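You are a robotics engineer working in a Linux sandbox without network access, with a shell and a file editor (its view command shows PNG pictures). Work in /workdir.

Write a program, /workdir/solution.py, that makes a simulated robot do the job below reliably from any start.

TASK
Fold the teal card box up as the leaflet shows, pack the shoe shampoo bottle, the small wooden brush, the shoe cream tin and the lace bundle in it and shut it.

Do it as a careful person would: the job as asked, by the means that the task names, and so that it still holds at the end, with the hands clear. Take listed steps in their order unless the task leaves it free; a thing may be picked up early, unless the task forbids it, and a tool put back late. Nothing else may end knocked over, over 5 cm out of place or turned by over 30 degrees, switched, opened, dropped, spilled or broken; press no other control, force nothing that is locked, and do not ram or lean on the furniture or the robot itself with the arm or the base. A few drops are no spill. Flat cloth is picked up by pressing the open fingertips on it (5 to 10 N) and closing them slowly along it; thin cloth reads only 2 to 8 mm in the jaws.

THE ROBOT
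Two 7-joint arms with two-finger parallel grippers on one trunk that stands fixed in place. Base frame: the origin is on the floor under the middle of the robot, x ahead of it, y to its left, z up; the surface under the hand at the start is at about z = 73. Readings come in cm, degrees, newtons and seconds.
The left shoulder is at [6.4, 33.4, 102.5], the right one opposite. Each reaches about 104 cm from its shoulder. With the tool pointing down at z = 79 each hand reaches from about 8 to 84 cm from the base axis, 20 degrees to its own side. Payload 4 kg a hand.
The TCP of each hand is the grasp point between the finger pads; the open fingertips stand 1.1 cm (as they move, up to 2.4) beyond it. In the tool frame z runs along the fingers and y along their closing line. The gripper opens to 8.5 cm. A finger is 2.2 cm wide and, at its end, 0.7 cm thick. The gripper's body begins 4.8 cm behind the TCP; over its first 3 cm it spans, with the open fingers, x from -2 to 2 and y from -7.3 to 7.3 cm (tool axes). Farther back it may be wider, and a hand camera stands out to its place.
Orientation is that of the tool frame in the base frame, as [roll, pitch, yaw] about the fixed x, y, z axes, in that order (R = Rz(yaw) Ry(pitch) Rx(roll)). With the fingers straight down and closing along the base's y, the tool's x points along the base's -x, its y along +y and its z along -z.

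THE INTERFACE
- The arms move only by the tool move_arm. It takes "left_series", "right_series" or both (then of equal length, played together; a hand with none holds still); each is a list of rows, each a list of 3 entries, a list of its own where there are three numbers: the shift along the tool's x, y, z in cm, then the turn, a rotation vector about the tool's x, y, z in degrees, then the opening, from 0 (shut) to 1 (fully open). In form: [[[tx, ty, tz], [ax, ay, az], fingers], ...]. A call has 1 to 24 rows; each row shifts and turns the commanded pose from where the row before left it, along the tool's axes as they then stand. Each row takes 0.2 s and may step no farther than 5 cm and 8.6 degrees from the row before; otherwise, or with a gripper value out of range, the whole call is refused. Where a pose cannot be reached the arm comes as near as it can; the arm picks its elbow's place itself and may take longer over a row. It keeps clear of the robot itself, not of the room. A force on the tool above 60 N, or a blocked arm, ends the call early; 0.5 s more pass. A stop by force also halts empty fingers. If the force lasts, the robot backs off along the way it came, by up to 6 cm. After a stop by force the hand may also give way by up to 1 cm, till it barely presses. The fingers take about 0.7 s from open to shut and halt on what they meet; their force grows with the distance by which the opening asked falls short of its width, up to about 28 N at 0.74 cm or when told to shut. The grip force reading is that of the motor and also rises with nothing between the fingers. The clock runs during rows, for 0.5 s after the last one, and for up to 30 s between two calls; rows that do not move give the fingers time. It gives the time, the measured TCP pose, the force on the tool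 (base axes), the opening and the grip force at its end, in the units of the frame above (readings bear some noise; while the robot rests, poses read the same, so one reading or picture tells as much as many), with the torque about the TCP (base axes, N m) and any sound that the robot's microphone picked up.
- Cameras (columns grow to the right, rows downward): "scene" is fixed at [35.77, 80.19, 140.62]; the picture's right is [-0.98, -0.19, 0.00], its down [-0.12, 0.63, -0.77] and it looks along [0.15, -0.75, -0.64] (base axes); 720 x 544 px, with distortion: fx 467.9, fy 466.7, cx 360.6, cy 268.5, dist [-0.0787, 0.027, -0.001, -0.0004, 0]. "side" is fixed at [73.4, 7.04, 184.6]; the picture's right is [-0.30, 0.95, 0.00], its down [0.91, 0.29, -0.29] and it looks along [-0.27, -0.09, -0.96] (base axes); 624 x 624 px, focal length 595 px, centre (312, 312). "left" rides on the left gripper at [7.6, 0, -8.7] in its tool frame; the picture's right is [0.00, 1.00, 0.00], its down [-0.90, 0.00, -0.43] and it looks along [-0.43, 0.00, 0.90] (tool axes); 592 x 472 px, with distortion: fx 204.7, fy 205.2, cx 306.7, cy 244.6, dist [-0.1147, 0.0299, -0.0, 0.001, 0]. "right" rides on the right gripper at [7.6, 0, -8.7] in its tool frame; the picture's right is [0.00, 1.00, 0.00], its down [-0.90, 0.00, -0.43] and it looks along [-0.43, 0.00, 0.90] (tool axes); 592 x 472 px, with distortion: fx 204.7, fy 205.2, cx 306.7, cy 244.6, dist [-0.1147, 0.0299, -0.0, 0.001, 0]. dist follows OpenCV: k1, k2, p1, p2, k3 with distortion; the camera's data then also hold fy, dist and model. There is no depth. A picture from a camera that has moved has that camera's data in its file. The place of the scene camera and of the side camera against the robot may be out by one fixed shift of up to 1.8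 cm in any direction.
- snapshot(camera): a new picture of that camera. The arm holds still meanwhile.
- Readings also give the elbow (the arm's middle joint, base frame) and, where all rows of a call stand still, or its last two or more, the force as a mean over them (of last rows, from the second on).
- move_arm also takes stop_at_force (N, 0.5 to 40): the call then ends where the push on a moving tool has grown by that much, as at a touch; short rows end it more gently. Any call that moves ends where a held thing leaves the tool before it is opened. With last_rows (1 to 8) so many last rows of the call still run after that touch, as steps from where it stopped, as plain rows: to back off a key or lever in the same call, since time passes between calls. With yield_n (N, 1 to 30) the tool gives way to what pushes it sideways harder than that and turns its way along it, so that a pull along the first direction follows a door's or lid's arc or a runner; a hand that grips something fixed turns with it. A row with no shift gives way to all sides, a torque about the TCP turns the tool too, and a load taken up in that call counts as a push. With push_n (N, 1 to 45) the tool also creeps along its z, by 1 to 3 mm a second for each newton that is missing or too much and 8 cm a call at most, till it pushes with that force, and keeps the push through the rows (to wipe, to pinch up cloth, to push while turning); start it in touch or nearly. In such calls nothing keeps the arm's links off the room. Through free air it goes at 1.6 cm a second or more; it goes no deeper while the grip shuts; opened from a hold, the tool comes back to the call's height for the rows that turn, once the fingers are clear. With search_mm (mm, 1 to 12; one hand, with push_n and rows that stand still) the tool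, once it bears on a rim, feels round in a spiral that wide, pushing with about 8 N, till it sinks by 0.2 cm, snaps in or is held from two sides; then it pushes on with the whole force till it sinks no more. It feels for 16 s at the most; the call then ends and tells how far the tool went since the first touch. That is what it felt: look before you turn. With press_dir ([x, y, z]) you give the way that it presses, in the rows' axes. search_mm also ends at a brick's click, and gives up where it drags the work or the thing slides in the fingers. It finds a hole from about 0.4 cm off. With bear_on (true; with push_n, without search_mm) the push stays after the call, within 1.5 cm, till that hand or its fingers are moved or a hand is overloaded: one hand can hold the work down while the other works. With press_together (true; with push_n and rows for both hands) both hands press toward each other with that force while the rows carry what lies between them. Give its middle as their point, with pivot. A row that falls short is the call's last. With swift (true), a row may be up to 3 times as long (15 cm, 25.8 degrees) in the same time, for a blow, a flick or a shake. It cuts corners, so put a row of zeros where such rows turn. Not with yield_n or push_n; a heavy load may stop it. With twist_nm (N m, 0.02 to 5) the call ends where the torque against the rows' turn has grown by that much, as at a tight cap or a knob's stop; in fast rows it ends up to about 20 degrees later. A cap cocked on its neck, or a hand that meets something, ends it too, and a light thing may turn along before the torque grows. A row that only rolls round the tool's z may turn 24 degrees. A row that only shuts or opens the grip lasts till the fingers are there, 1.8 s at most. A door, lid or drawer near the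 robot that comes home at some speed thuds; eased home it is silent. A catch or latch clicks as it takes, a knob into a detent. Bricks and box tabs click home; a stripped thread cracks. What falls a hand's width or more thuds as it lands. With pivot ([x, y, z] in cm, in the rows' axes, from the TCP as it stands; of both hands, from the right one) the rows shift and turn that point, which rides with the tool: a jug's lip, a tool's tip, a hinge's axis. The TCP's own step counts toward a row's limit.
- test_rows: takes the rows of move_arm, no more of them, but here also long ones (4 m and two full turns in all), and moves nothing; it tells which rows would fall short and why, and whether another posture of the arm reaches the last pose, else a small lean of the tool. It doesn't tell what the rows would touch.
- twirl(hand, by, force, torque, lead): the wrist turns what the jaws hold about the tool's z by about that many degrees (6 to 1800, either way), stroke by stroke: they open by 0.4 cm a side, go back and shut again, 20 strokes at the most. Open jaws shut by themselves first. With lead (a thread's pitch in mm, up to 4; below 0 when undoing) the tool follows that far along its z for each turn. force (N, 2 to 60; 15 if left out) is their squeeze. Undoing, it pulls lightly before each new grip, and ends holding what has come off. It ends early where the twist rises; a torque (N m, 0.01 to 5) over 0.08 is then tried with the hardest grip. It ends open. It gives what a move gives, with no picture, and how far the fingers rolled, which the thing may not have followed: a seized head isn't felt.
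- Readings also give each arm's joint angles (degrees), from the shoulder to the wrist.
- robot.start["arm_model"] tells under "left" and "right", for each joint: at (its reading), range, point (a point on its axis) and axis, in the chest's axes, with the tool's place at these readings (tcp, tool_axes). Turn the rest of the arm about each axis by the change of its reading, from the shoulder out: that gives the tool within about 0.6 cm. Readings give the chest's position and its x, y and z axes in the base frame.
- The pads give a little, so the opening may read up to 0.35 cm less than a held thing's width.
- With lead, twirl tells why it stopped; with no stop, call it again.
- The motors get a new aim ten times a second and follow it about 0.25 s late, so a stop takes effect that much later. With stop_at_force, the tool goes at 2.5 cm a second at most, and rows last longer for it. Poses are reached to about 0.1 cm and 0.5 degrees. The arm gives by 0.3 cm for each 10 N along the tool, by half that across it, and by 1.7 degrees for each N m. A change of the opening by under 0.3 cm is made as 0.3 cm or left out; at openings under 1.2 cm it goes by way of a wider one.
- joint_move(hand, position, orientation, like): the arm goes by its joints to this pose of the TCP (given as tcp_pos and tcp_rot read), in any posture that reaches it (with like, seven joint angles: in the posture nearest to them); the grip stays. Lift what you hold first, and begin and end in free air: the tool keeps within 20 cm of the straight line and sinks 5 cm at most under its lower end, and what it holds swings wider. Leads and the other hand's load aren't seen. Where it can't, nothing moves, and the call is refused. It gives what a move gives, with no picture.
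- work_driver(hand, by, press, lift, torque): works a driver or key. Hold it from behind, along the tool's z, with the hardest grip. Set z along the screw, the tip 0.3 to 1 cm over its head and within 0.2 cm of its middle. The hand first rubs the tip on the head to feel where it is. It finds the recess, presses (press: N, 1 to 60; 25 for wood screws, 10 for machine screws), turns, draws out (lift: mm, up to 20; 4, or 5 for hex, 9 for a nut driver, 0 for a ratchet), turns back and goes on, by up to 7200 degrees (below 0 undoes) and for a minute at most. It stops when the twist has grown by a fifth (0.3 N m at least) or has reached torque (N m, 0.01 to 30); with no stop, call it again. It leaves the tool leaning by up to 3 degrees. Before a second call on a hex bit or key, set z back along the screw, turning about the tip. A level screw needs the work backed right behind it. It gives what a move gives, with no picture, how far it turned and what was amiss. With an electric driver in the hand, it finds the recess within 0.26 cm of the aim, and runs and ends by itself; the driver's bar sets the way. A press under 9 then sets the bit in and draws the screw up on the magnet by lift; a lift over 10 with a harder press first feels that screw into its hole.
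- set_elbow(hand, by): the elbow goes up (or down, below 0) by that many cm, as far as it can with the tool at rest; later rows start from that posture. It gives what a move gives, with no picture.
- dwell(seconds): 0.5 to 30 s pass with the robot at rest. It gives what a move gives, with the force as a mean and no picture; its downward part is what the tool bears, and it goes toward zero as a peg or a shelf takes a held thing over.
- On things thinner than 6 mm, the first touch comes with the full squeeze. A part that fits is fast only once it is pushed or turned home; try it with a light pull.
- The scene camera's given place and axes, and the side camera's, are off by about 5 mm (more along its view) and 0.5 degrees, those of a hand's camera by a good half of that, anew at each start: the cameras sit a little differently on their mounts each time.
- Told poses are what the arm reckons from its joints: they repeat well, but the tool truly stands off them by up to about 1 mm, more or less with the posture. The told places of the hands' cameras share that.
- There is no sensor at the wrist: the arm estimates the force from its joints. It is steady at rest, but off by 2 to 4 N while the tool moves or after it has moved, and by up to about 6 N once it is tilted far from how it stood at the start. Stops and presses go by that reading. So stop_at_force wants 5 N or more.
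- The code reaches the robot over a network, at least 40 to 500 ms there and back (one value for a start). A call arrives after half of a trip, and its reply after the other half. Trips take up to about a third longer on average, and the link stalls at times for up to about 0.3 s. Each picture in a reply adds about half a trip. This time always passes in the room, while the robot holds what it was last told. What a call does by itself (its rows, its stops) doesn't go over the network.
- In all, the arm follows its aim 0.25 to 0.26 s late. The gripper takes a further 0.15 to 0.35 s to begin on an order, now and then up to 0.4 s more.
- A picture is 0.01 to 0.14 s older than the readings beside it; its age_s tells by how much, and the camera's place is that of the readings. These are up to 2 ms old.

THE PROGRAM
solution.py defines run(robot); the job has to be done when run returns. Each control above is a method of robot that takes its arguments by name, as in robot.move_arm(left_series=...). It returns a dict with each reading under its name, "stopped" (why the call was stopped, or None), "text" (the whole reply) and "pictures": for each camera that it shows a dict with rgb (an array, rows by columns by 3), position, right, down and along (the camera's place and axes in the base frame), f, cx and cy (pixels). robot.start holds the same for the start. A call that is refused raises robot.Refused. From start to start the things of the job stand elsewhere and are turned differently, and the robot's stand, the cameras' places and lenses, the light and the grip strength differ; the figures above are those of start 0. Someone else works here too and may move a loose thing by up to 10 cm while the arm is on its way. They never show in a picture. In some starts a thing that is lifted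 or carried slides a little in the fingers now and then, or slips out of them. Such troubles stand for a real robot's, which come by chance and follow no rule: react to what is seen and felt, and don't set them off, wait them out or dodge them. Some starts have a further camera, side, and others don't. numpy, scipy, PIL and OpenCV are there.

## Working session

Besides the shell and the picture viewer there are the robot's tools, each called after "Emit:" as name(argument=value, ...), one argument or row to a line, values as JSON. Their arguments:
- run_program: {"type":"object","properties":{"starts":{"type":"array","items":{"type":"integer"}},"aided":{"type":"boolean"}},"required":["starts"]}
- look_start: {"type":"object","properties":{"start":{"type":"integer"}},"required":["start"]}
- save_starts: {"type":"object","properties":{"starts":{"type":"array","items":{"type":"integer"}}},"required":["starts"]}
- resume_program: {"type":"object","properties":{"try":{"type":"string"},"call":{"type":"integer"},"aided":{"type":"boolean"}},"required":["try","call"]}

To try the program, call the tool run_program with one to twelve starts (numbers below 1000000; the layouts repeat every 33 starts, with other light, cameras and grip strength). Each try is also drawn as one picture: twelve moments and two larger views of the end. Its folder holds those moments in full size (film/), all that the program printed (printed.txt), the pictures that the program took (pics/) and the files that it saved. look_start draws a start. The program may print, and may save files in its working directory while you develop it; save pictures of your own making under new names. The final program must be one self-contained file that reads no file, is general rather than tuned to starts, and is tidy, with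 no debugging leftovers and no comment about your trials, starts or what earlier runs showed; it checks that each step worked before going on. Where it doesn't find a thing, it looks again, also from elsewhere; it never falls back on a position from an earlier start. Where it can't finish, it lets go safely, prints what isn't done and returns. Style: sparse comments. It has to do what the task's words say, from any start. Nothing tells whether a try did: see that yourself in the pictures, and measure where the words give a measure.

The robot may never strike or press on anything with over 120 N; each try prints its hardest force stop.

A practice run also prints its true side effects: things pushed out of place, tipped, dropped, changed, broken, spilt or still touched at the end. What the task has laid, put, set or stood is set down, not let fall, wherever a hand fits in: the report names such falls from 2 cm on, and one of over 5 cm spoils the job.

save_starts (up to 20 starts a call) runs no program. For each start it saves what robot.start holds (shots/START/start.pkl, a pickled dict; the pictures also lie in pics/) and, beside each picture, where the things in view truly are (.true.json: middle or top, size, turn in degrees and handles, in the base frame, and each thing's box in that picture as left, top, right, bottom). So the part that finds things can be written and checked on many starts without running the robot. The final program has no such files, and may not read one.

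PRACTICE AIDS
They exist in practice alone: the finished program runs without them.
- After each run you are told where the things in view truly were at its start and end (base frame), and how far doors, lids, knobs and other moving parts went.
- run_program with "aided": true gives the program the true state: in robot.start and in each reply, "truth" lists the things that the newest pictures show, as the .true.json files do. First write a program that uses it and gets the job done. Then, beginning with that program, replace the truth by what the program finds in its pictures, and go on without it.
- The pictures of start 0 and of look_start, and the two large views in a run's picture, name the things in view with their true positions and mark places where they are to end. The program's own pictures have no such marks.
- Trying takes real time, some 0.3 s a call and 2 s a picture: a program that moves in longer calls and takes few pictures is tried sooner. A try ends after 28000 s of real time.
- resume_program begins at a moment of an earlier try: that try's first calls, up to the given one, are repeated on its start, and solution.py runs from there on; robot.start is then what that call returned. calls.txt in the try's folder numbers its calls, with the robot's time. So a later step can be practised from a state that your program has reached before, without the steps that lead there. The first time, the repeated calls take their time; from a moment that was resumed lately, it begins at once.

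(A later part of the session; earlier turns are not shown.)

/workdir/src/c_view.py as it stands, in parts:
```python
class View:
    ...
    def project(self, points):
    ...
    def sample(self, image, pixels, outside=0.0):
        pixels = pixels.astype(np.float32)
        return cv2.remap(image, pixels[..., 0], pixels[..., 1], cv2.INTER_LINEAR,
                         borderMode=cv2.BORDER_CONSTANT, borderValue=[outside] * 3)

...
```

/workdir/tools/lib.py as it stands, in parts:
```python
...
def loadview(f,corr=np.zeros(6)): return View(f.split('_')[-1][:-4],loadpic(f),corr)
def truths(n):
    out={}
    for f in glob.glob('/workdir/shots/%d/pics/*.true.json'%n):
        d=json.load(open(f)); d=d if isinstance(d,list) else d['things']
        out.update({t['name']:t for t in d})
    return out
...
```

```bash
cd /workdir; echo ------; cat dev/e11.py; echo ------; cat dev/e12.py
```

```text
------

def shift_box(a, h, goal):
    f = true_frame(a)
    def P(fr, z, w): return fr.pose((0, -8.82, z), 0, (0, 0), w)
    a.go(h, P(f, 8, 4), P(f, 3, 4)); a.go(h, P(f, 3, 0), settle=4)
    a.go(h, P(goal, 3, 0), speed=6, settle=1); a.go(h, P(goal, 3, 4), settle=3); a.go(h, P(goal, 12, 4)); st(a, 'shifted', goal, [h])

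def wings(a, h, top=162):
    k = OTHER[h]
    for s in (1, -1):
        f = true_frame(a)
        g = f.crease(s * 9.7, 25.5, 90 - s * 90)
        a.go(h, g.pose((6.5, 0, 14), s * 90))
        hold(a, k, f.point(0, 23.5, 0), -90, 38, 32); st(a, 'hold', f, [k])
        pry(a, g, h, 5.1, 0, s * 90)
        g = true_frame(a).crease(s * 9.7, 25.5, 90 - s * 90)
        stand(a, g, h, 5.1, 0, s * 90)
        bend_over(a, g, h, 5.1, s * 2.5, s * 90, top)
        a.go(k, a.aim[k].shifted([0, -8, 12]))

def flap(a, h, top=172):
    k = OTHER[h]; f = true_frame(a)
    g = f.crease(0, 32.25, 90)
    a.go(h, g.pose((6.5, 0, 14), -90))
    hold(a, k, f.point(0, 23.5, 0), -90, 38, 32); st(a, 'hold', f, [k])
    pry(a, g, h, 5.35, 0, -90)
    g = true_frame(a).crease(0, 32.25, 90)
    stand(a, g, h, 5.35, 0, -90)
    a.go(k, a.aim[k].shifted(UP * 3))
    hold(a, k, true_frame(a).point(0, 17.5, 0), -90, 38, 25)
    bend_over(a, g, h, 5.35, 0, -90, top)
    a.go(k, a.aim[k].shifted([0, -8, 14]))

def close(a, h):
    k = OTHER[h]; f = true_frame(a)
    hold(a, k, f.point(0, -8.8, 6.1), -90, 45, 25); st(a, 'hold', f, [k])
    g = true_frame(a).crease(0, 9.15, 90)
    def P(b, w, t=3.3):
        psi = 102 + b - min(b / 4, 14)
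        return g.pose((23.1 * cos(b) + t * cos(psi), 0, 0.15 + 23.1 * sin(b) + t * sin(psi)), -90, (90 - psi, 0), w)
    a.go(h, P(0, 4, 10), P(0, 4)); a.go(h, P(0, 0), settle=4); st(a, 'pinch', g, [h])
    a.go(h, *[P(b, 0) for b in range(4, 69, 4)], speed=8); a.picture('scene'); st(a, 'raised', g, [h]); a.wait(5)
    a.go(h, *[P(b, 0) for b in range(64, 31, -4)], speed=8); st(a, 'eased', g, [h])
    a.go(h, P(32, 5), settle=3); a.go(h, P(32, 5, 10)); a.picture('scene'); st(a, 'free', g, [h])
    def Q(r, z): return g.pose((r + 1.1, 0, z), 0, (0, 0), 0)
    a.go(h, Q(20, 28), Q(23.5, 24), Q(23.5, 6.5))
    def A(b): return Q(23.1 * cos(b) + 0.15, 23.1 * sin(b) - 2.5)
    a.go(h, *[A(b) for b in range(25, 51, 5)], speed=8); a.picture('scene'); st(a, 'b50', g, [h])
    a.go(h, *[A(b) for b in range(55, 91, 5)], speed=8); a.picture('scene'); st(a, 'upright', g, [h])
    a.picture('scene')
    def L(l, s=15.0): return Q(-s * sin(l) + 0.15 * cos(l), 5.96 + s * cos(l) + 0.15 * sin(l))
    a.go(h, *[L(l) for l in range(5, 51, 5)], speed=8); st(a, 'half', g, [h])
    a.go(k, a.aim[k].shifted([0, -8, 6]))
    for l in (60, 66, 72, 78, 84, 90):
        a.go(h, L(l), speed=5, settle=1); st(a, 'l%d' % l, g, [h])
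    a.picture('scene')
    a.go(h, L(90).shifted(UP * -0.6), speed=2, settle=1); st(a, 'pressed', g, [h])
    a.wait(6)
    for z in (0.5, 2, 5, 12):
        a.go(h, L(90).shifted(UP * z), speed=4, settle=1); st(a, 'off', g, [h])
------

def raise_lid(a, h):
    k = OTHER[h]; f = true_frame(a)
    g = f.crease(0, 32.25, 90)
    a.go(h, g.pose((6.5, 0, 14), -90))
    hold(a, k, f.point(0, 23.5, 0), -90, 38, 32); st(a, 'hold', f, [k])
    pry(a, g, h, 5.35, 0, -90)
    g = true_frame(a).crease(0, 32.25, 90)
    stand(a, g, h, 5.35, 0, -90)
    a.go(k, a.aim[k].shifted(UP * 12))
    hold(a, k, true_frame(a).point(0, 1, 0), -90, 30, 25)
    g = true_frame(a).crease(0, 9.15, 90)
    def P(b, w, t=3.3):
        psi = 90 + max(0, b - 45)
        return g.pose((23.1 * cos(b) + t * cos(psi), 0, 0.15 + 23.1 * sin(b) + t * sin(psi)), -90, (90 - psi, 0), w)
    a.go(h, *[P(b, 0) for b in range(4, 93, 4)], speed=8); a.picture('scene'); st(a, 'raised', g, [h]); a.wait(5)
    a.go(h, *[P(b, 0) for b in range(88, 47, -4)], speed=8); st(a, 'eased', g, [h])
    a.go(h, P(48, 5), settle=3); a.go(h, P(48, 5, 10)); st(a, 'free', g, [h])
    a.go(k, a.aim[k].shifted(UP * 12), a.aim[k].shifted([0, -15, 14])); a.picture('scene'); st(a, 'free', g, [h])

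def shut(a, h):
    k = OTHER[h]; f = true_frame(a)
    g = f.crease(0, 9.15, 90); e = f.crease(0, -9.16, -90)
    def S(r, z, lean, w=8.0): return g.pose((r - w / 2 * cos(lean), 0, z + w / 2 * sin(lean)), -90, (lean, 0), w)
    def K(r, z, lean): return e.pose((r + 1.1 * cos(lean), 0, z - 1.1 * sin(lean)), 0, (lean, 0), 0)
    a.go(k, K(2, 12, 45), K(2, 5, 45), K(0.2, 5, 45))
    def Q(r, z): return g.pose((r + 1.1, 0, z), 0, (0, 0), 0)
    def A(b): return Q(23.1 * cos(b) + 0.15, 23.1 * sin(b) - 2.5)
    def L(l, s): return Q(-s * sin(l) + 0.15 * cos(l), 5.96 + s * cos(l) + 0.15 * sin(l))
    a.go(h, Q(20, 28), Q(23.5, 24), Q(23.5, 7))
    a.go(h, *[A(b) for b in range(25, 91, 5)], speed=8); a.picture('scene'); st(a, 'upright', g, [h])
    a.go(h, *[L(l, 14.6 - l / 15) for l in range(5, 61, 5)], speed=8); a.picture('scene'); st(a, 'half', g, [h]); a.wait(3)
    a.go(h, *[L(l, 11) for l in range(50, -1, -10)], Q(12, 19), speed=8); a.picture('scene'); st(a, 'rest', g, [h])
    a.go(h, S(14, 12, 40), S(13, 5.5, 60)); st(a, 'behind', g, [h, k])
    for r, z, lean in ((4.0, 5.5, 60), (1.5, 4.5, 60), (0.15, 3.5, 55), (0.15, 3.5, 43)):
        a.go(h, S(r, z, lean), speed=5, settle=1); st(a, 'push', g, [h, k])
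    a.go(k, K(5, 5, 45), K(6, 9, 8)); st(a, 'off', g, [h, k])
    for r, z in ((2.3, 9.2), (1.2, 8.3), (0, 7.2), (-1.3, 6.9)):
        a.go(k, K(r, z, 8), speed=3, settle=1); st(a, 'flap', e, [k])
    a.picture('scene')
    for lean in (37, 31):
        a.go(h, S(0.15, 3.5, lean), speed=3, settle=1); st(a, 'down', g, [h, k])
    a.go(k, K(3, 7.5, 8), speed=4); st(a, 'off', g, [h, k])
    a.go(h, S(0.15, 3.5, 24), speed=3, settle=1); st(a, 'down', g, [h, k])
    a.go(h, S(2, 9, 24), S(6, 16, 24)); a.picture('scene'); st(a, 'let go', g, [h, k])
    a.go(k, K(3, 12, 0), K(-4, 12, 0), K(-4, 5.7, 0), speed=6, settle=1); st(a, 'pressed', e, [k]); a.wait(4)
    a.go(k, K(-4, 7, 0), speed=2); a.go(k, K(-4, 16, 0)); a.picture('scene'); st(a, 'shut', e, [k]); a.wait(20)

GOODS = (('shoe shampoo bottle', 3.8, -5.6, -2.3, 12), ('small wooden brush', 3.2, 5.8, -2.3, -12), ('lace bundle', 2.8, 0.2, -2.7, 0), ('shoe cream tin', 5.4, 0, 4.6, 0))

def pack(a):
    h = 'right'
    for name, w, x, y, lean in GOODS:
        a.picture('side'); t = truth(a).get(name)
        if t is None:
            a.picture('scene'); t = truth(a)[name]
        f = true_frame(a)
        def P(z, width): return Pose((*t['centre'][:2], 73.4 + z), t['yaw'], (0, 0), width)
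        a.go(h, P(10, w + 1.8), P(0.7, w + 1.8), settle=1); a.go(h, P(0.7, w - 0.8), settle=4)
        print(name, a.width(h), a.read['right_finger_force'])
        def D(z, width): return f.pose((x + 0.7 * sin(lean), y, 0.3 + z + 0.7 * cos(lean) + w / 2 * sin(abs(lean))), 90, (lean, 0), width)
        a.go(h, P(9, w - 0.8), D(8.5, w - 0.8), D(1, w - 0.8)); a.go(h, D(-0.05, w - 0.8), speed=3, settle=1); st(a, 'set', f, [h])
        a.go(h, D(0, w + 0.9), settle=3); a.go(h, D(0, w + 0.9).shifted(D(0, 0).axes()[:, 2] * -9))
        a.picture('right'); t = truth(a).get(name)
        if t: print('  at', f.local(t['centre']).round(1), t['yaw'], t['tilt'])
```

```bash
cd /workdir; cat tools/lib.py tools/showlook.py tools/tile.py; ls runs | tail -20; ls shots/0 shots/0/pics; cat shots/0/pics/000_scene.true.json | head -c 1500
```

```text
import json,pickle,glob,time,sys
sys.path.insert(0,'/workdir/tools')
for f in sorted(glob.glob('/workdir/src/[a-y]_*.py')): exec(compile(open(f).read(),f,'exec'))
from PIL import Image
def loadpic(f):
    c=json.load(open(f.replace('.png','.json'))); c['rgb']=np.array(Image.open(f).convert('RGB')); return c
def loadview(f,corr=np.zeros(6)): return View(f.split('_')[-1][:-4],loadpic(f),corr)
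def truths(n):
    out={}
    for f in glob.glob('/workdir/shots/%d/pics/*.true.json'%n):
        d=json.load(open(f)); d=d if isinstance(d,list) else d['things']
        out.update({t['name']:t for t in d})
    return out
def overlay(v,box,scale=2):
    im=cv2.resize(np.clip(v.rgb,0,255).astype(np.uint8),None,fx=scale,fy=scale,interpolation=cv2.INTER_CUBIC)
    for b in v.rim_points(box)[2]:
        cv2.polylines(im,[np.round(((v.project(b)+0.5)*scale-0.5)*8).astype(np.int32)],True,(255,0,0),1,cv2.LINE_AA,3)
    idx,goal,ac,n=v.match(box,0.4)
    for g in goal: cv2.circle(im,tuple(np.round((g+0.5)*scale-0.5).astype(int)),1,(255,255,0),-1)
    return im
exec(open('/workdir/tools/lib.py').read())
def lookviews(d,L):
    calls=[l.split() for l in open(d+'/calls.txt') if l[:1].isdigit() or l[:1]==' ']
    fs=sorted(f for f in glob.glob(d+'/pics/*.png') if '/000_' not in f)
    k=sum('snapshot' in ' '.join(c) for c in calls if c[0].rstrip(':.').isdigit() and int(c[0].rstrip(':.'))>L['n'])
    return [loadview(f,L['cor'].get(h,np.zeros(6))) for f,h in zip(fs[len(fs)-k:],L['hands'])]
def getlook(run,n):
    d=glob.glob('/workdir/runs/%s*'%run)[0]
    L=[l for l in pickle.load(open(d+'/looks.pkl','rb')) if l['n']+len(l['hands'])==n][0]
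    return L,lookviews(d,L),Box(*L['box'])
if __name__=='__main__' and len(sys.argv)>1:
    ims=[]
    for a in sys.argv[1:]:
        run,n=a.split(':'); L,vs,b=getlook(run,int(n))
        loose={k:3.0 for k,v in b.folds.items() if v}; loose.update({k:15.0 for k in L['k'].get('unsure') or ()})
        f=fit_box(vs,b,loose); print(a,'seen %.0f share %.2f wrong %.3f doubt %.2f'%(f.seen,f.share,mismatch(vs,f),f.doubt),(f.origin-b.origin).round(1),{k:round(v) for k,v in f.folds.items() if v})
        ims+=[overlay(v,f,1) for v in vs]
    while len(ims)%3 and len(ims)>3: ims.append(ims[0]*0)
    Image.fromarray(np.vstack([np.hstack(ims[i:i+3]) for i in range(0,len(ims),3)])).save('/workdir/view/s.png')
import sys
from PIL import Image, ImageDraw
# usage: tile.py out cols scale files...
out,cols,sc=sys.argv[1],int(sys.argv[2]),float(sys.argv[3])
fs=sys.argv[4:]
ims=[Image.open(f).convert('RGB') for f in fs]
ims=[i.resize((int(i.width*sc),int(i.height*sc)),Image.LANCZOS) for i in ims]
w=max(i.width for i in ims);h=max(i.height for i in ims)
rows=(len(ims)+cols-1)//cols
W=Image.new('RGB',(w*cols,h*rows))
for k,(i,f) in enumerate(zip(ims,fs)):
    W.paste(i,(w*(k%cols),h*(k//cols))); ImageDraw.Draw(W).text((w*(k%cols)+3,h*(k//cols)+3),f.split('/')[-1],fill=(255,255,0))
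W.save(out)
025_start1
026_start1
027_start1
028_start1
029_start1
030_start1
031_start1
032_start1
033_start1
034_start1
035_start1
036_start1
037_start1
038_start1
039_start15
039_start2
039_start9
040_start15
040_start2
040_start9
shots/0:
pics
start.pkl

shots/0/pics:
000_left.json
000_left.png
000_left.true.json
000_right.json
000_right.png
000_right.true.json
000_scene.json
000_scene.png
000_scene.true.json
000_side.json
000_side.png
000_side.true.json
{"time_s": 0.0, "things": [{"name": "teal card box", "centre": [47.5, 11.0, 73.1], "size": [20.3, 18.3, 0.3], "yaw": -22.0, "tilt": 0, "foot_top_z": [73.0, 73.3], "box": [307, 253, 437, 341]}, {"name": "shoe shampoo bottle", "centre": [39.4, -45.2, 74.4], "size": [9.0, 3.8, 2.1], "yaw": 124.0, "tilt": 0, "foot_top_z": [73.4, 75.5], "box": [422, 155, 444, 173]}, {"name": "teal card box inside", "top": [47.6, 11.2, 73.3], "size": [17.6, 14.6], "yaw": -22.0}, {"name": "small wooden brush", "centre": [44.9, -41.6, 74.5], "size": [9.0, 3.2, 2.3], "yaw": 119.0, "tilt": 0, "foot_top_z": [73.4, 75.7], "box": [404, 158, 423, 178]}, {"name": "shoe cream tin", "centre": [50.8, -37.8, 74.4], "size": [5.4, 5.4, 2.0], "yaw": 122.0, "tilt": 0, "foot_top_z": [73.4, 75.4], "box": [382, 166, 401, 181]}, {"name": "lace bundle", "centre": [56.6, -34.1, 74.3], "size": [8.4, 2.8, 1.8], "yaw": 126.0, "tilt": 0, "foot_top_z": [73.4, 75.2], "box": [361, 169, 379, 188]}, {"name": "teal card box front wall", "centre": [43.0, -0.2, 73.1], "moves": "turns", "axis": [-0.93, 0.38, 0.0], "pivot": [44.1, 2.5, 73.1], "now": -0.0, "shut_open": [90.0, 0.0], "box": [357, 240, 450, 286]}, {"name": "teal card box wall top", "centre": [41.8, -3.2, 73.1], "moves": "turns", "axis": [-0.93, 0.38, 0.0], "pivot": [41.9, -2.8, 73.1], "now": -0.0, "shut_open": [90.0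, 0.0], "box": [372, 239, 449, 270]}, {"name": "teal card box left front ear", "centre": [31.0, 5.1, 73.1], "handles": [[31.2, 2.5, 73.1]], "moves": "turns", "
```

View /workdir/start0/pics/000_side.png

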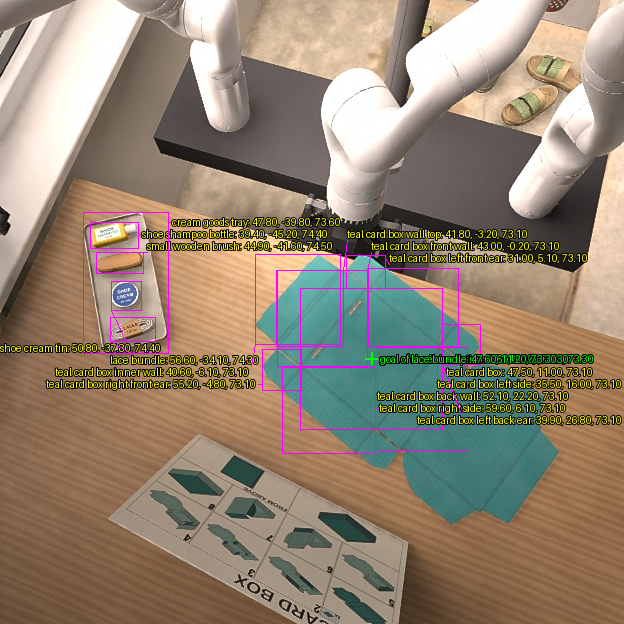

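```bash
cd /workdir; cat > /tmp/a.py <<'E'
exec(open('/workdir/tools/lib.py').read())
print([k for k in truths(0) if not k.startswith('teal')])
ims=[]
for n in (4,11,13,22,24,0,3,5,15,25,28):
    v=loadview('/workdir/shots/%d/pics/000_scene.png'%n)
    x,y=np.meshgrid(np.arange(25,95,.3),np.arange(65,-55,-.3))
    im=v.sample(v.rgb,v.project(np.stack([x,y,x*0+73],-1))).astype(np.uint8).copy()
    for X in (60,70,80): cv2.line(im,(int((X-25)/.3),0),(int((X-25)/.3),400),(255,0,0),1)
    for Y in (-20,0,20,40): cv2.line(im,(0,int((65-Y)/.3)),(12,int((65-Y)/.3)),(255,255,0),1)
    cv2.putText(im,str(n),(20,20),0,.6,(255,255,255),2); ims.append(im)
ims.append(ims[0]*0)
Image.fromarray(np.vstack([np.hstack(ims[:6]),np.hstack(ims[6:])])).save('/workdir/view/s.png')
E
python3 /tmp/a.py; grep -n "==" runs/040_start9/trace.txt | cut -c1-60
```

```text
['shoe shampoo bottle', 'small wooden brush', 'shoe cream tin', 'lace bundle', 'cream goods tray']
3:8 16 == lay the blank straight 0
11:17 31 == lay the blank straight 1
19:26 44 == lay the blank straight 2
27:35 54 == fold a side up 0
57:65 110 == fold a side up 0
86:94 162 == fold a side up 1
107:115 209 == fold an ear in 0
121:130 240 == fold an ear in 0
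131:141 267 == fold an ear in 0
144:155 296 == fold an ear in 0
154:166 323 == lock the front wall 0
207:219 432 == lock the front wall 1
240:251 496 == move the box beside the tray 0
```

View /workdir/view/s.png

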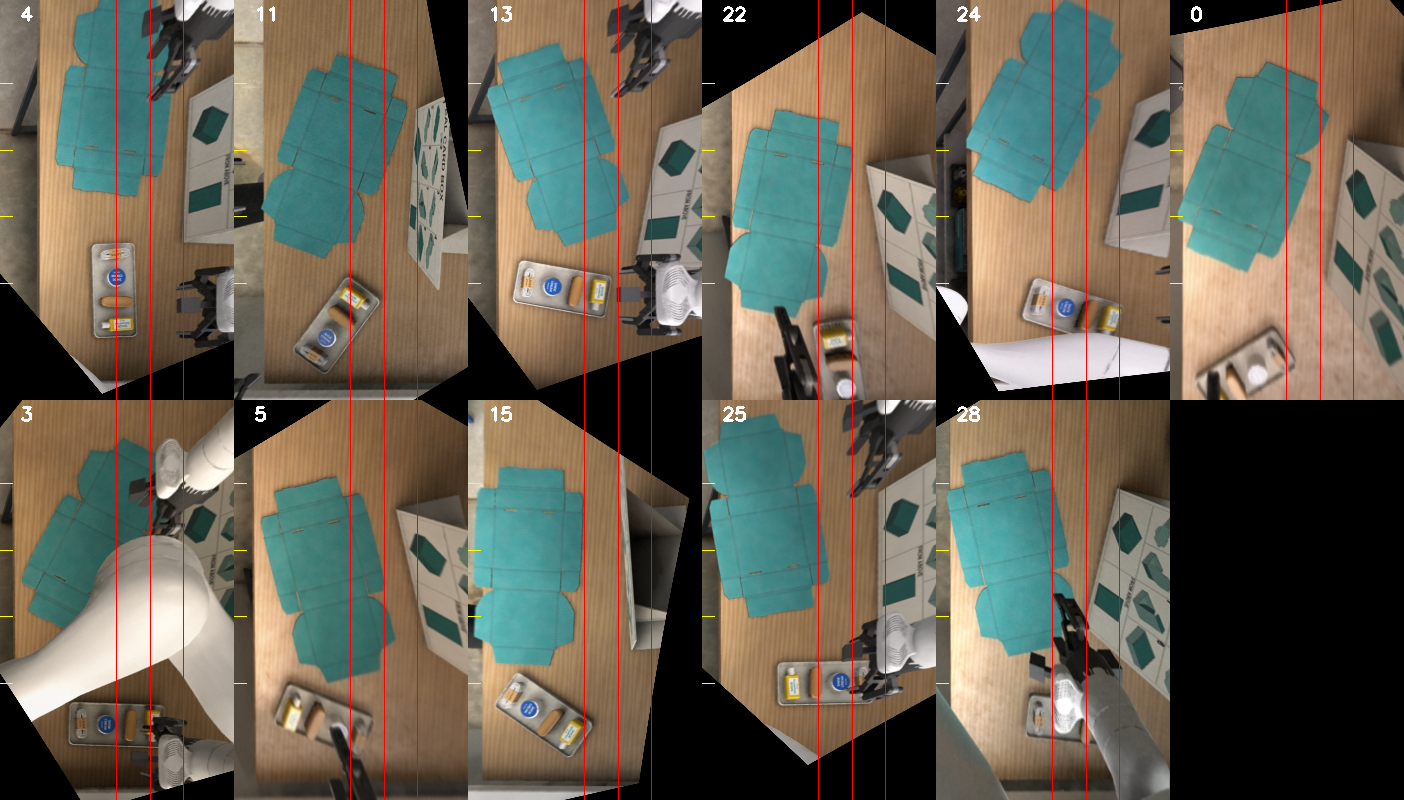

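```bash
cd /workdir; sed -n '154,262p' runs/040_start9/trace.txt | cut -c1-150
```

```text
166 323 == lock the front wall 0
167 328 roll_front:966 l(0.1 2.9 13.20|-0 -2 -1|w0.0) r(-0.1 -22.7 9.83|0 -1 1|w0.0)
168 328 LOOK roll_front:966 r seen 78 sh 0.84 wr 0.001 db 0.03 err -0.04 0.15 -0.3 cpu0.1
169 330 hold:673 l(0.0 2.9 1.51|0 -3 -0|w0.0)
170 332 hold:676 l(0.0 2.9 0.43|-5 -0 18|w0.0)
171 333 hold:676 l(0.0 2.9 0.44|-7 0 27|w0.0)
172 333 LOOK stand:832 r seen 80 sh 0.87 wr 0.001 db 0.03 err -0.05 0.14 -0.2 cpu0.1
173 335 pry:800 r(-0.1 -22.7 0.68|1 -1 1|w0.0)
174 336 pry:801 r(-0.1 -22.7 0.04|-0 -3 8|w0.0)
175 338 pry:803 r(0.1 -21.6 0.04|-2 -19 10|w0.0)
176 340 pry:805 r(0.1 -21.6 0.04|1 -17 1|w0.0)
177 343 pry:815 r(0.1 -20.2 3.68|-1 -18 8|w0.0) WT=14 IW=25
178 344 pry:818 r(-0.1 -23.3 3.48|1 -1 -0|w0.0) WT=-0 IW=7
179 346 stand:835 r(-0.1 -19.3 9.20|1 -1 0|w6.5)
180 346 LOOK stand:836 r seen 80 sh 0.74 wr 0.005 db 0.03 err -0.02 0.05 0.0 IW+3 cpu0.1
181 348 stand:838 r(-0.1 -19.3 3.18|1 -1 1|w6.5)
182 349 stand:839 r(-0.2 -19.2 0.41|-0 -1 2|w6.5)
183 353 stand:840 r(0.0 -15.0 3.55|1 -6 5|w6.6) WT=13 IW=49
184 355 stand:842 r(-0.0 -15.7 3.73|1 -3 3|w0.3) IW=76
185 358 roll_front:970 r(-0.0 -13.4 8.31|3 -4 -2|w0.3) RS=88 FW=49 WT=3 IW=39
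186 359 roll_front:971 r(-0.2 -12.4 8.35|-0 -2 0|w2.0) rfe=86 FW=46 IW=46
187 363 roll_front:972 r(-0.1 -3.7 6.48|1 -2 4|w2.0) LS=83 lfe=90 rfe=90 FW=90 WT=11 IW=83
188 366 roll_front:974 r(-0.2 -11.3 12.86|0 -0 0|w2.0) lfe=87 rfe=87 FW=44 WT=1 IW=41
189 368 roll_front:976 r(-0.1 -18.2 11.78|2 -0 1|w5.5)
190 368 LOOK roll_front:977 r seen 93 sh 0.64 wr 0.012 db 0.09 err -0.16 -0.58 0.5 rfe-4 FW+5 IW-5 cpu0.1
191 370 roll_front:978 r(-0.1 -18.7 6.64|1 0 2|w5.5)
193 377 roll_front:979 r(-0.1 -7.0 4.21|-1 -1 9|w4.1) lfe=91 rfe=90 FW=90 WT=12 IW=113
194 378 roll_front:983 r(-0.1 -7.0 3.57|-3 0 19|w3.7) WT=20 IW=115
195 380 roll_front:983 r(-0.1 -7.4 3.03|-4 2 21|w2.8) LS=85 WT=31
196 381 roll_front:983 r(-0.1 -7.7 2.54|-0 8 12|w2.1) WT=42 IW=118
197 383   ! stopped in row 4 (right hand): the held thing left the tool; the commanded pose is now the measured one
198 385 roll_front:987 r(1.9 -8.6 1.89|-4 -0 2|w1.6) LS=88 WT=50 IW=122 [54.4 16.0 73.1 y3 t0]
199 388 roll_front:992 l(-4.7 -8.5 9.30|1 -1 -1|w0.0) [54.8 15.9 73.2 y1 t0]
200 390 roll_front:995 l(-4.6 -8.5 6.50|-2 1 12|w0.0)
201 393 roll_front:997 r(2.1 -8.9 1.88|0 -4 2|w1.4) WT=53
202 395 roll_front:997 r(2.1 -9.0 1.88|1 -6 2|w0.9) WT=59
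203 398 roll_front:997 r(2.1 -9.0 1.93|-1 1 2|w1.4) IW=115
204 399 roll_front:995 l(-4.8 -8.5 5.66|-1 1 3|w0.0) [54.8 15.6 73.2 y2 t0]
205 401 roll_front:997 r(2.1 -9.2 1.89|-1 -4 2|w1.3) IW=116
206 404 roll_front:997 r(2.1 -9.2 1.89|0 -5 2|w0.9) IW=120
207 406 roll_front:997 r(2.0 -9.0 1.96|-2 -2 4|w1.4) WT=55 IW=118
208 407 roll_front:995 l(-4.7 -8.5 5.65|-2 1 9|w0.0)
209 409 roll_front:997 r(2.1 -9.1 1.93|-0 -3 3|w1.3)
210 411 roll_front:997 r(2.1 -9.3 1.89|-0 -5 2|w0.9) WT=59 IW=120
211 415 roll_front:997 r(2.1 -9.2 1.94|-1 1 2|w1.4) IW=115
212 416 roll_front:1000 l(-4.8 -8.4 15.37|0 -1 -1|w0.0)
213 418 roll_front:1001 r(2.1 -8.8 2.01|-1 -1 1|w6.5) lfe=87 rfe=87 FW=57 WT=33 IW=72 [54.8 16.5 73.2 y2 t0]
214 422 roll_front:1002 l(-6.9 36.1 23.09|1 -0 1|w0.0) r(2.0 -8.7 12.99|-1 -2 3|w6.5) FW=52
215 423 withdraw:639 r(2.0 -8.8 13.33|-1 -2 2|w7.5)
216 425 withdraw:639 r(2.0 -8.8 16.08|-1 -1 2|w7.5)
217 428 inspect:647 r(-7.9 -36.0 22.07|0 -1 0|w0.0)
218 432 inspect:649 l(0.1 -2.9 21.30|-0 0 1|w8.5)
219 432 LOOK inspect:651 l seen 94 sh 0.85 wr 0.001 db 0.04 err -0.04 -0.07 -0.3 rfe-3 FW-5 WT+16 IW-19 cpu0.2
219 432 == lock the front wall 1
220 436 roll_front:966 l(0.3 3.1 14.62|-0 -2 -1|w0.0) r(0.0 -22.6 14.10|0 -1 0|w0.0)
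221 436 LOOK roll_front:966 r seen 80 sh 0.94 wr 0.001 db 0.09 err -0.04 -0.10 -0.2 rfe-4 WT+16 IW-19 cpu0.1
222 438 hold:673 l(0.3 3.1 2.89|-0 -2 -0|w0.0)
223 439 hold:676 l(0.3 3.0 0.80|-0 -2 -1|w0.0)
224 441 hold:676 l(0.3 3.0 0.45|-5 1 16|w0.0)
225 442 hold:676 l(0.3 3.0 0.46|-7 2 26|w0.0)
226 443 roll_front:976 r(-0.0 -18.1 12.08|1 -1 0|w5.5)
227 443 LOOK roll_front:977 r seen 90 sh 0.66 wr 0.012 db 0.09 err -0.17 -0.67 0.2 rfe-4 FW+5 WT+16 IW-16 cpu0.1
228 446 roll_front:978 r(-0.0 -18.8 7.01|1 -1 1|w5.5)
230 454 roll_front:979 r(-0.1 -7.2 4.11|1 1 2|w4.0) lfe=89 rfe=89 FW=86 WT=40 IW=91
231 455 roll_front:983 r(0.0 -7.6 2.56|2 -0 4|w3.6) FW=88 WT=46 IW=105
232 456 roll_front:983 r(-0.0 -8.1 1.81|0 2 2|w2.3) FW=90 WT=49 IW=119
233 458 roll_front:983 r(-0.1 -8.3 1.68|3 7 -2|w1.3) WT=54 IW=123
234 460 roll_front:987 r(1.7 -8.4 2.03|-3 4 3|w1.5)
235 463 roll_front:992 l(-4.7 -8.4 9.24|0 -1 0|w0.0) IW=118 [55.2 15.9 73.2 y2 t0]
236 465 roll_front:995 l(-4.7 -8.5 6.60|-4 0 17|w0.0) WT=59 IW=113
237 468 roll_front:997 r(2.0 -8.8 1.93|0 -4 2|w1.3) WT=62
238 470 roll_front:997 r(2.0 -8.9 1.96|0 -6 2|w0.9) WT=65
239 473 roll_front:997 r(2.0 -8.8 2.00|-1 -0 3|w1.4) WT=67 IW=109
240 474 roll_front:995 l(-4.6 -8.5 6.47|-3 1 18|w0.0) WT=70 IW=106
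241 476 roll_front:997 r(2.0 -8.8 1.99|0 -1 2|w1.4)
242 478 roll_front:997 r(2.0 -8.9 1.99|1 -5 2|w0.9) IW=110
243 480 roll_front:997 r(2.0 -8.9 1.95|0 -2 2|w1.3) WT=77 IW=102
244 482   ! heard: click, click
244 482 roll_front:995 l(-4.5 -8.5 6.34|-2 2 20|w0.0) WT=80 IW=99
245 484 roll_front:997 r(2.0 -8.9 1.95|1 -2 2|w1.3)
246 486 roll_front:997 r(2.0 -9.0 1.96|-1 -4 2|w0.9)
247 488 roll_front:997 r(2.0 -8.9 1.99|-0 -1 3|w1.3)
248 490 roll_front:1000 l(-4.7 -8.4 15.33|0 -0 -1|w0.0)
249 491 roll_front:1001 r(1.9 -8.7 1.98|-0 0 3|w6.5)
250 496 roll_front:1002 l(-7.2 36.5 23.06|0 -1 0|w0.0) r(1.9 -8.7 12.93|0 -1 2|w6.5)
251 496 LOOK roll_front:1008 r seen 97 sh 0.70 wr 0.053 db 0.02 err -0.13 -0.13 -0.4 WT+7 IW-6 cpu0.1
251 496 == move the box beside the tray 0
252 500 turn_box:1026 r(-13.3 -45.3 22.10|1 -0 2|w0.0)
253 504 slide:701 l(0.2 -8.7 11.35|1 0 1|w4.5)
254 504 LOOK slide:701 l seen 89 sh 0.71 wr 0.003 db 0.07 err -0.08 -0.13 -0.3 lbe-4 WT+7 IW-6 cpu0.1
255 506 slide:702 l(0.3 -8.7 4.31|-0 -1 1|w4.5)
256 507 slide:703 l(0.3 -8.8 4.33|-0 -0 0|w0.9)
257 510 slide:715 l(-4.5 -20.3 4.36|-1 -1 -0|w0.9) IW=100 [51.4 4.2 73.2 y0 t0]
258 511 slide:722 l(0.0 -8.8 4.33|-0 -1 1|w4.5) WT=78
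259 513 slide:723 l(-0.0 -8.9 14.41|0 -1 0|w4.5)
260 513 LOOK slide:724 l seen 111 sh 0.78 wr 0.002 db 0.06 err -0.04 -0.08 -0.3 lbe-5 WT+10 IW-9 cpu0.1
```

```bash
cd /workdir
cut -c1-210 runs/038_start1/printed.txt | tail -42; ls runs/038_start1 runs/038_start1/pics | head -50 | tr '\n' ' '
```

```text
shoe shampoo bottle 3.81 40.0
set t539 BW=34 lw=95 FL=46 r(-5.36 -2.25 1.42|1 -1 2|w3.8) [55.4 7.5 73.1 y0 t0]
  at [-5.3 -2.3  1.3] 89.0 0
small wooden brush 3.19 39.4
set t554 BW=34 rw=95 FL=46 r(5.73 -2.26 1.35|1 0 1|w3.2) [55.4 7.5 73.1 y0 t0]
  at [ 5.9 -2.4  1.4] 90.0 0
lace bundle 2.8 39.9
set t569 BW=34 FL=46 r(0.34 -2.62 1.10|2 -1 3|w2.8) [55.4 7.5 73.1 y0 t0]
  at [ 0.3 -2.6  1.2] 90.0 0
shoe cream tin 5.43 41.0
set t584 BW=34 rw=95 r(0.11 4.67 1.31|2 -0 4|w5.4) [55.4 7.5 73.1 y0 t0]
  at [0.2 4.7 1.3] 90.0 0
upright t608 LID=6 lw=95 rw=95 FL=48 l(1.35 -0.07 20.56|2 -2 1|w0.0) [55.4 7.5 73.1 y0 t0]
half t612 BW=90 LID=59 lw=95 rw=95 FL=48 l(-7.92 -0.07 11.40|0 -0 2|w0.0) [55.4 7.5 73.1 y0 t0]
rest t621 LID=30 lw=95 rw=95 FL=48 l(13.16 -0.02 19.05|-1 -1 0|w0.0) [55.4 7.5 73.1 y0 t0]
behind t626 BW=45 LID=30 lw=95 rw=95 FL=48 l(11.03 0.04 8.99|0 0 -1|w8.0) r(-19.26 -0.04 4.35|0 -3 -0|w0.0) [55.4 7.5 73.1 y0 t0]
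push t629 BW=70 LID=37 lw=95 rw=95 l(2.04 -0.02 8.95|2 2 -1|w8.0) r(-19.26 -0.04 4.35|0 -3 -0|w0.0) [55.4 7.5 73.1 y0 t0]
push t630 BW=80 LID=43 lw=95 rw=95 l(-0.50 0.03 8.00|-0 1 -0|w8.0) r(-19.26 -0.04 4.35|0 -3 -0|w0.0) [55.4 7.5 73.1 y0 t0]
push t632 BW=90 LID=49 lw=95 rw=95 FL=48 l(-2.15 -0.04 6.81|2 1 2|w8.0) r(-19.26 -0.04 4.35|0 -3 -0|w0.0) [55.4 7.5 73.1 y0 t0]
push t633 BW=90 LID=62 lw=95 rw=95 FL=48 l(-2.71 -0.04 6.19|3 -0 2|w8.0) r(-19.31 -0.06 4.34|-2 -2 -1|w0.0) [55.4 7.4 73.1 y0 t0]
off t636 BW=90 LID=62 lw=95 rw=95 FL=48 l(-2.74 -0.02 6.27|1 0 2|w8.0) r(-25.40 -0.07 8.96|0 0 -0|w0.0) [55.4 7.4 73.1 y0 t0]
flap t638 BW=90 LID=62 lw=95 rw=95 FL=48 r(3.33 0.10 9.07|0 1 1|w0.0) [55.4 7.4 73.1 y0 t0]
flap t639 BW=90 LID=62 lw=95 rw=95 FL=53 r(2.26 0.08 8.20|1 1 2|w0.0) [55.4 7.4 73.1 y0 t0]
flap t641 BW=90 LID=60 lw=95 rw=95 FL=76 r(1.01 0.13 7.03|3 1 0|w0.0) [55.4 7.4 73.1 y0 t0]
flap t642 BW=90 LID=59 lw=95 rw=95 FL=90 r(-0.12 0.17 6.72|4 2 1|w0.0) [55.4 7.4 73.1 y0 t0]
down t644 BW=90 LID=64 lw=95 rw=95 FL=99 l(-2.86 -0.13 6.35|3 1 7|w8.1) r(-18.19 -0.12 6.67|-3 -3 1|w0.0) [55.4 7.4 73.1 y0 t0]
down t645 BW=90 LID=74 lw=95 rw=95 FL=105 l(-3.18 -0.08 5.80|2 1 6|w8.1) r(-18.10 -0.12 6.78|-3 -2 1|w0.0) [55.4 7.3 73.1 y0 t0]
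off t647 BW=90 LID=74 lw=95 rw=95 FL=97 l(-3.13 -0.07 5.78|2 0 5|w8.1) r(-22.30 -0.08 7.40|2 -1 1|w0.0) [55.4 7.3 73.1 y0 t0]
down t648 BW=90 LID=84 lw=95 rw=95 FL=95 l(-3.46 -0.02 5.14|1 -1 2|w8.0) r(-22.34 -0.08 7.39|2 -1 1|w0.0) [55.3 6.9 73.1 y0 t0]
let go t650 BW=87 LID=86 lw=95 rw=95 FL=92 l(2.35 0.06 17.67|0 -0 -1|w8.0) r(-22.34 -0.09 7.40|2 -2 1|w0.0) [55.3 6.9 73.1 y0 t0]
pressed t655 BW=88 LID=93 lw=95 rw=95 FL=87 r(-2.94 0.11 5.81|1 2 3|w0.0) [55.3 6.9 73.1 y0 t0]
shut t662 BW=88 LID=93 lw=95 rw=95 FL=86 r(-2.97 0.11 16.04|0 0 -2|w0.0) [55.3 6.9 73.1 y0 t0]
done t683 BW=88 LID=93 lw=95 rw=95 FL=86 [55.3 6.9 73.1 y0 t0]
runs/038_start1: calls.txt film film.png pics printed.txt solution.py  runs/038_start1/pics: 282_scene.json 282_scene.png 283_side.json 283_side.png 285_side.json 285_side.png 293_right.json 293_right.png 294_side.json 294_side.png 302_right.json 302_right.png 303_side.json 303_side.png 310_right.json 310_right.png 311_side.json 311_side.png 319_right.json 319_right.png 321_side.json 321_side.png 326_scene.json 326_scene.png 328_scene.json 328_scene.png 331_scene.json 331_scene.png 342_scene.json 342_scene.png 348_scene.json 348_scene.png 353_scene.json 353_scene.png 355_scene.json 355_scene.png 356_side.json 356_side.png 
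```

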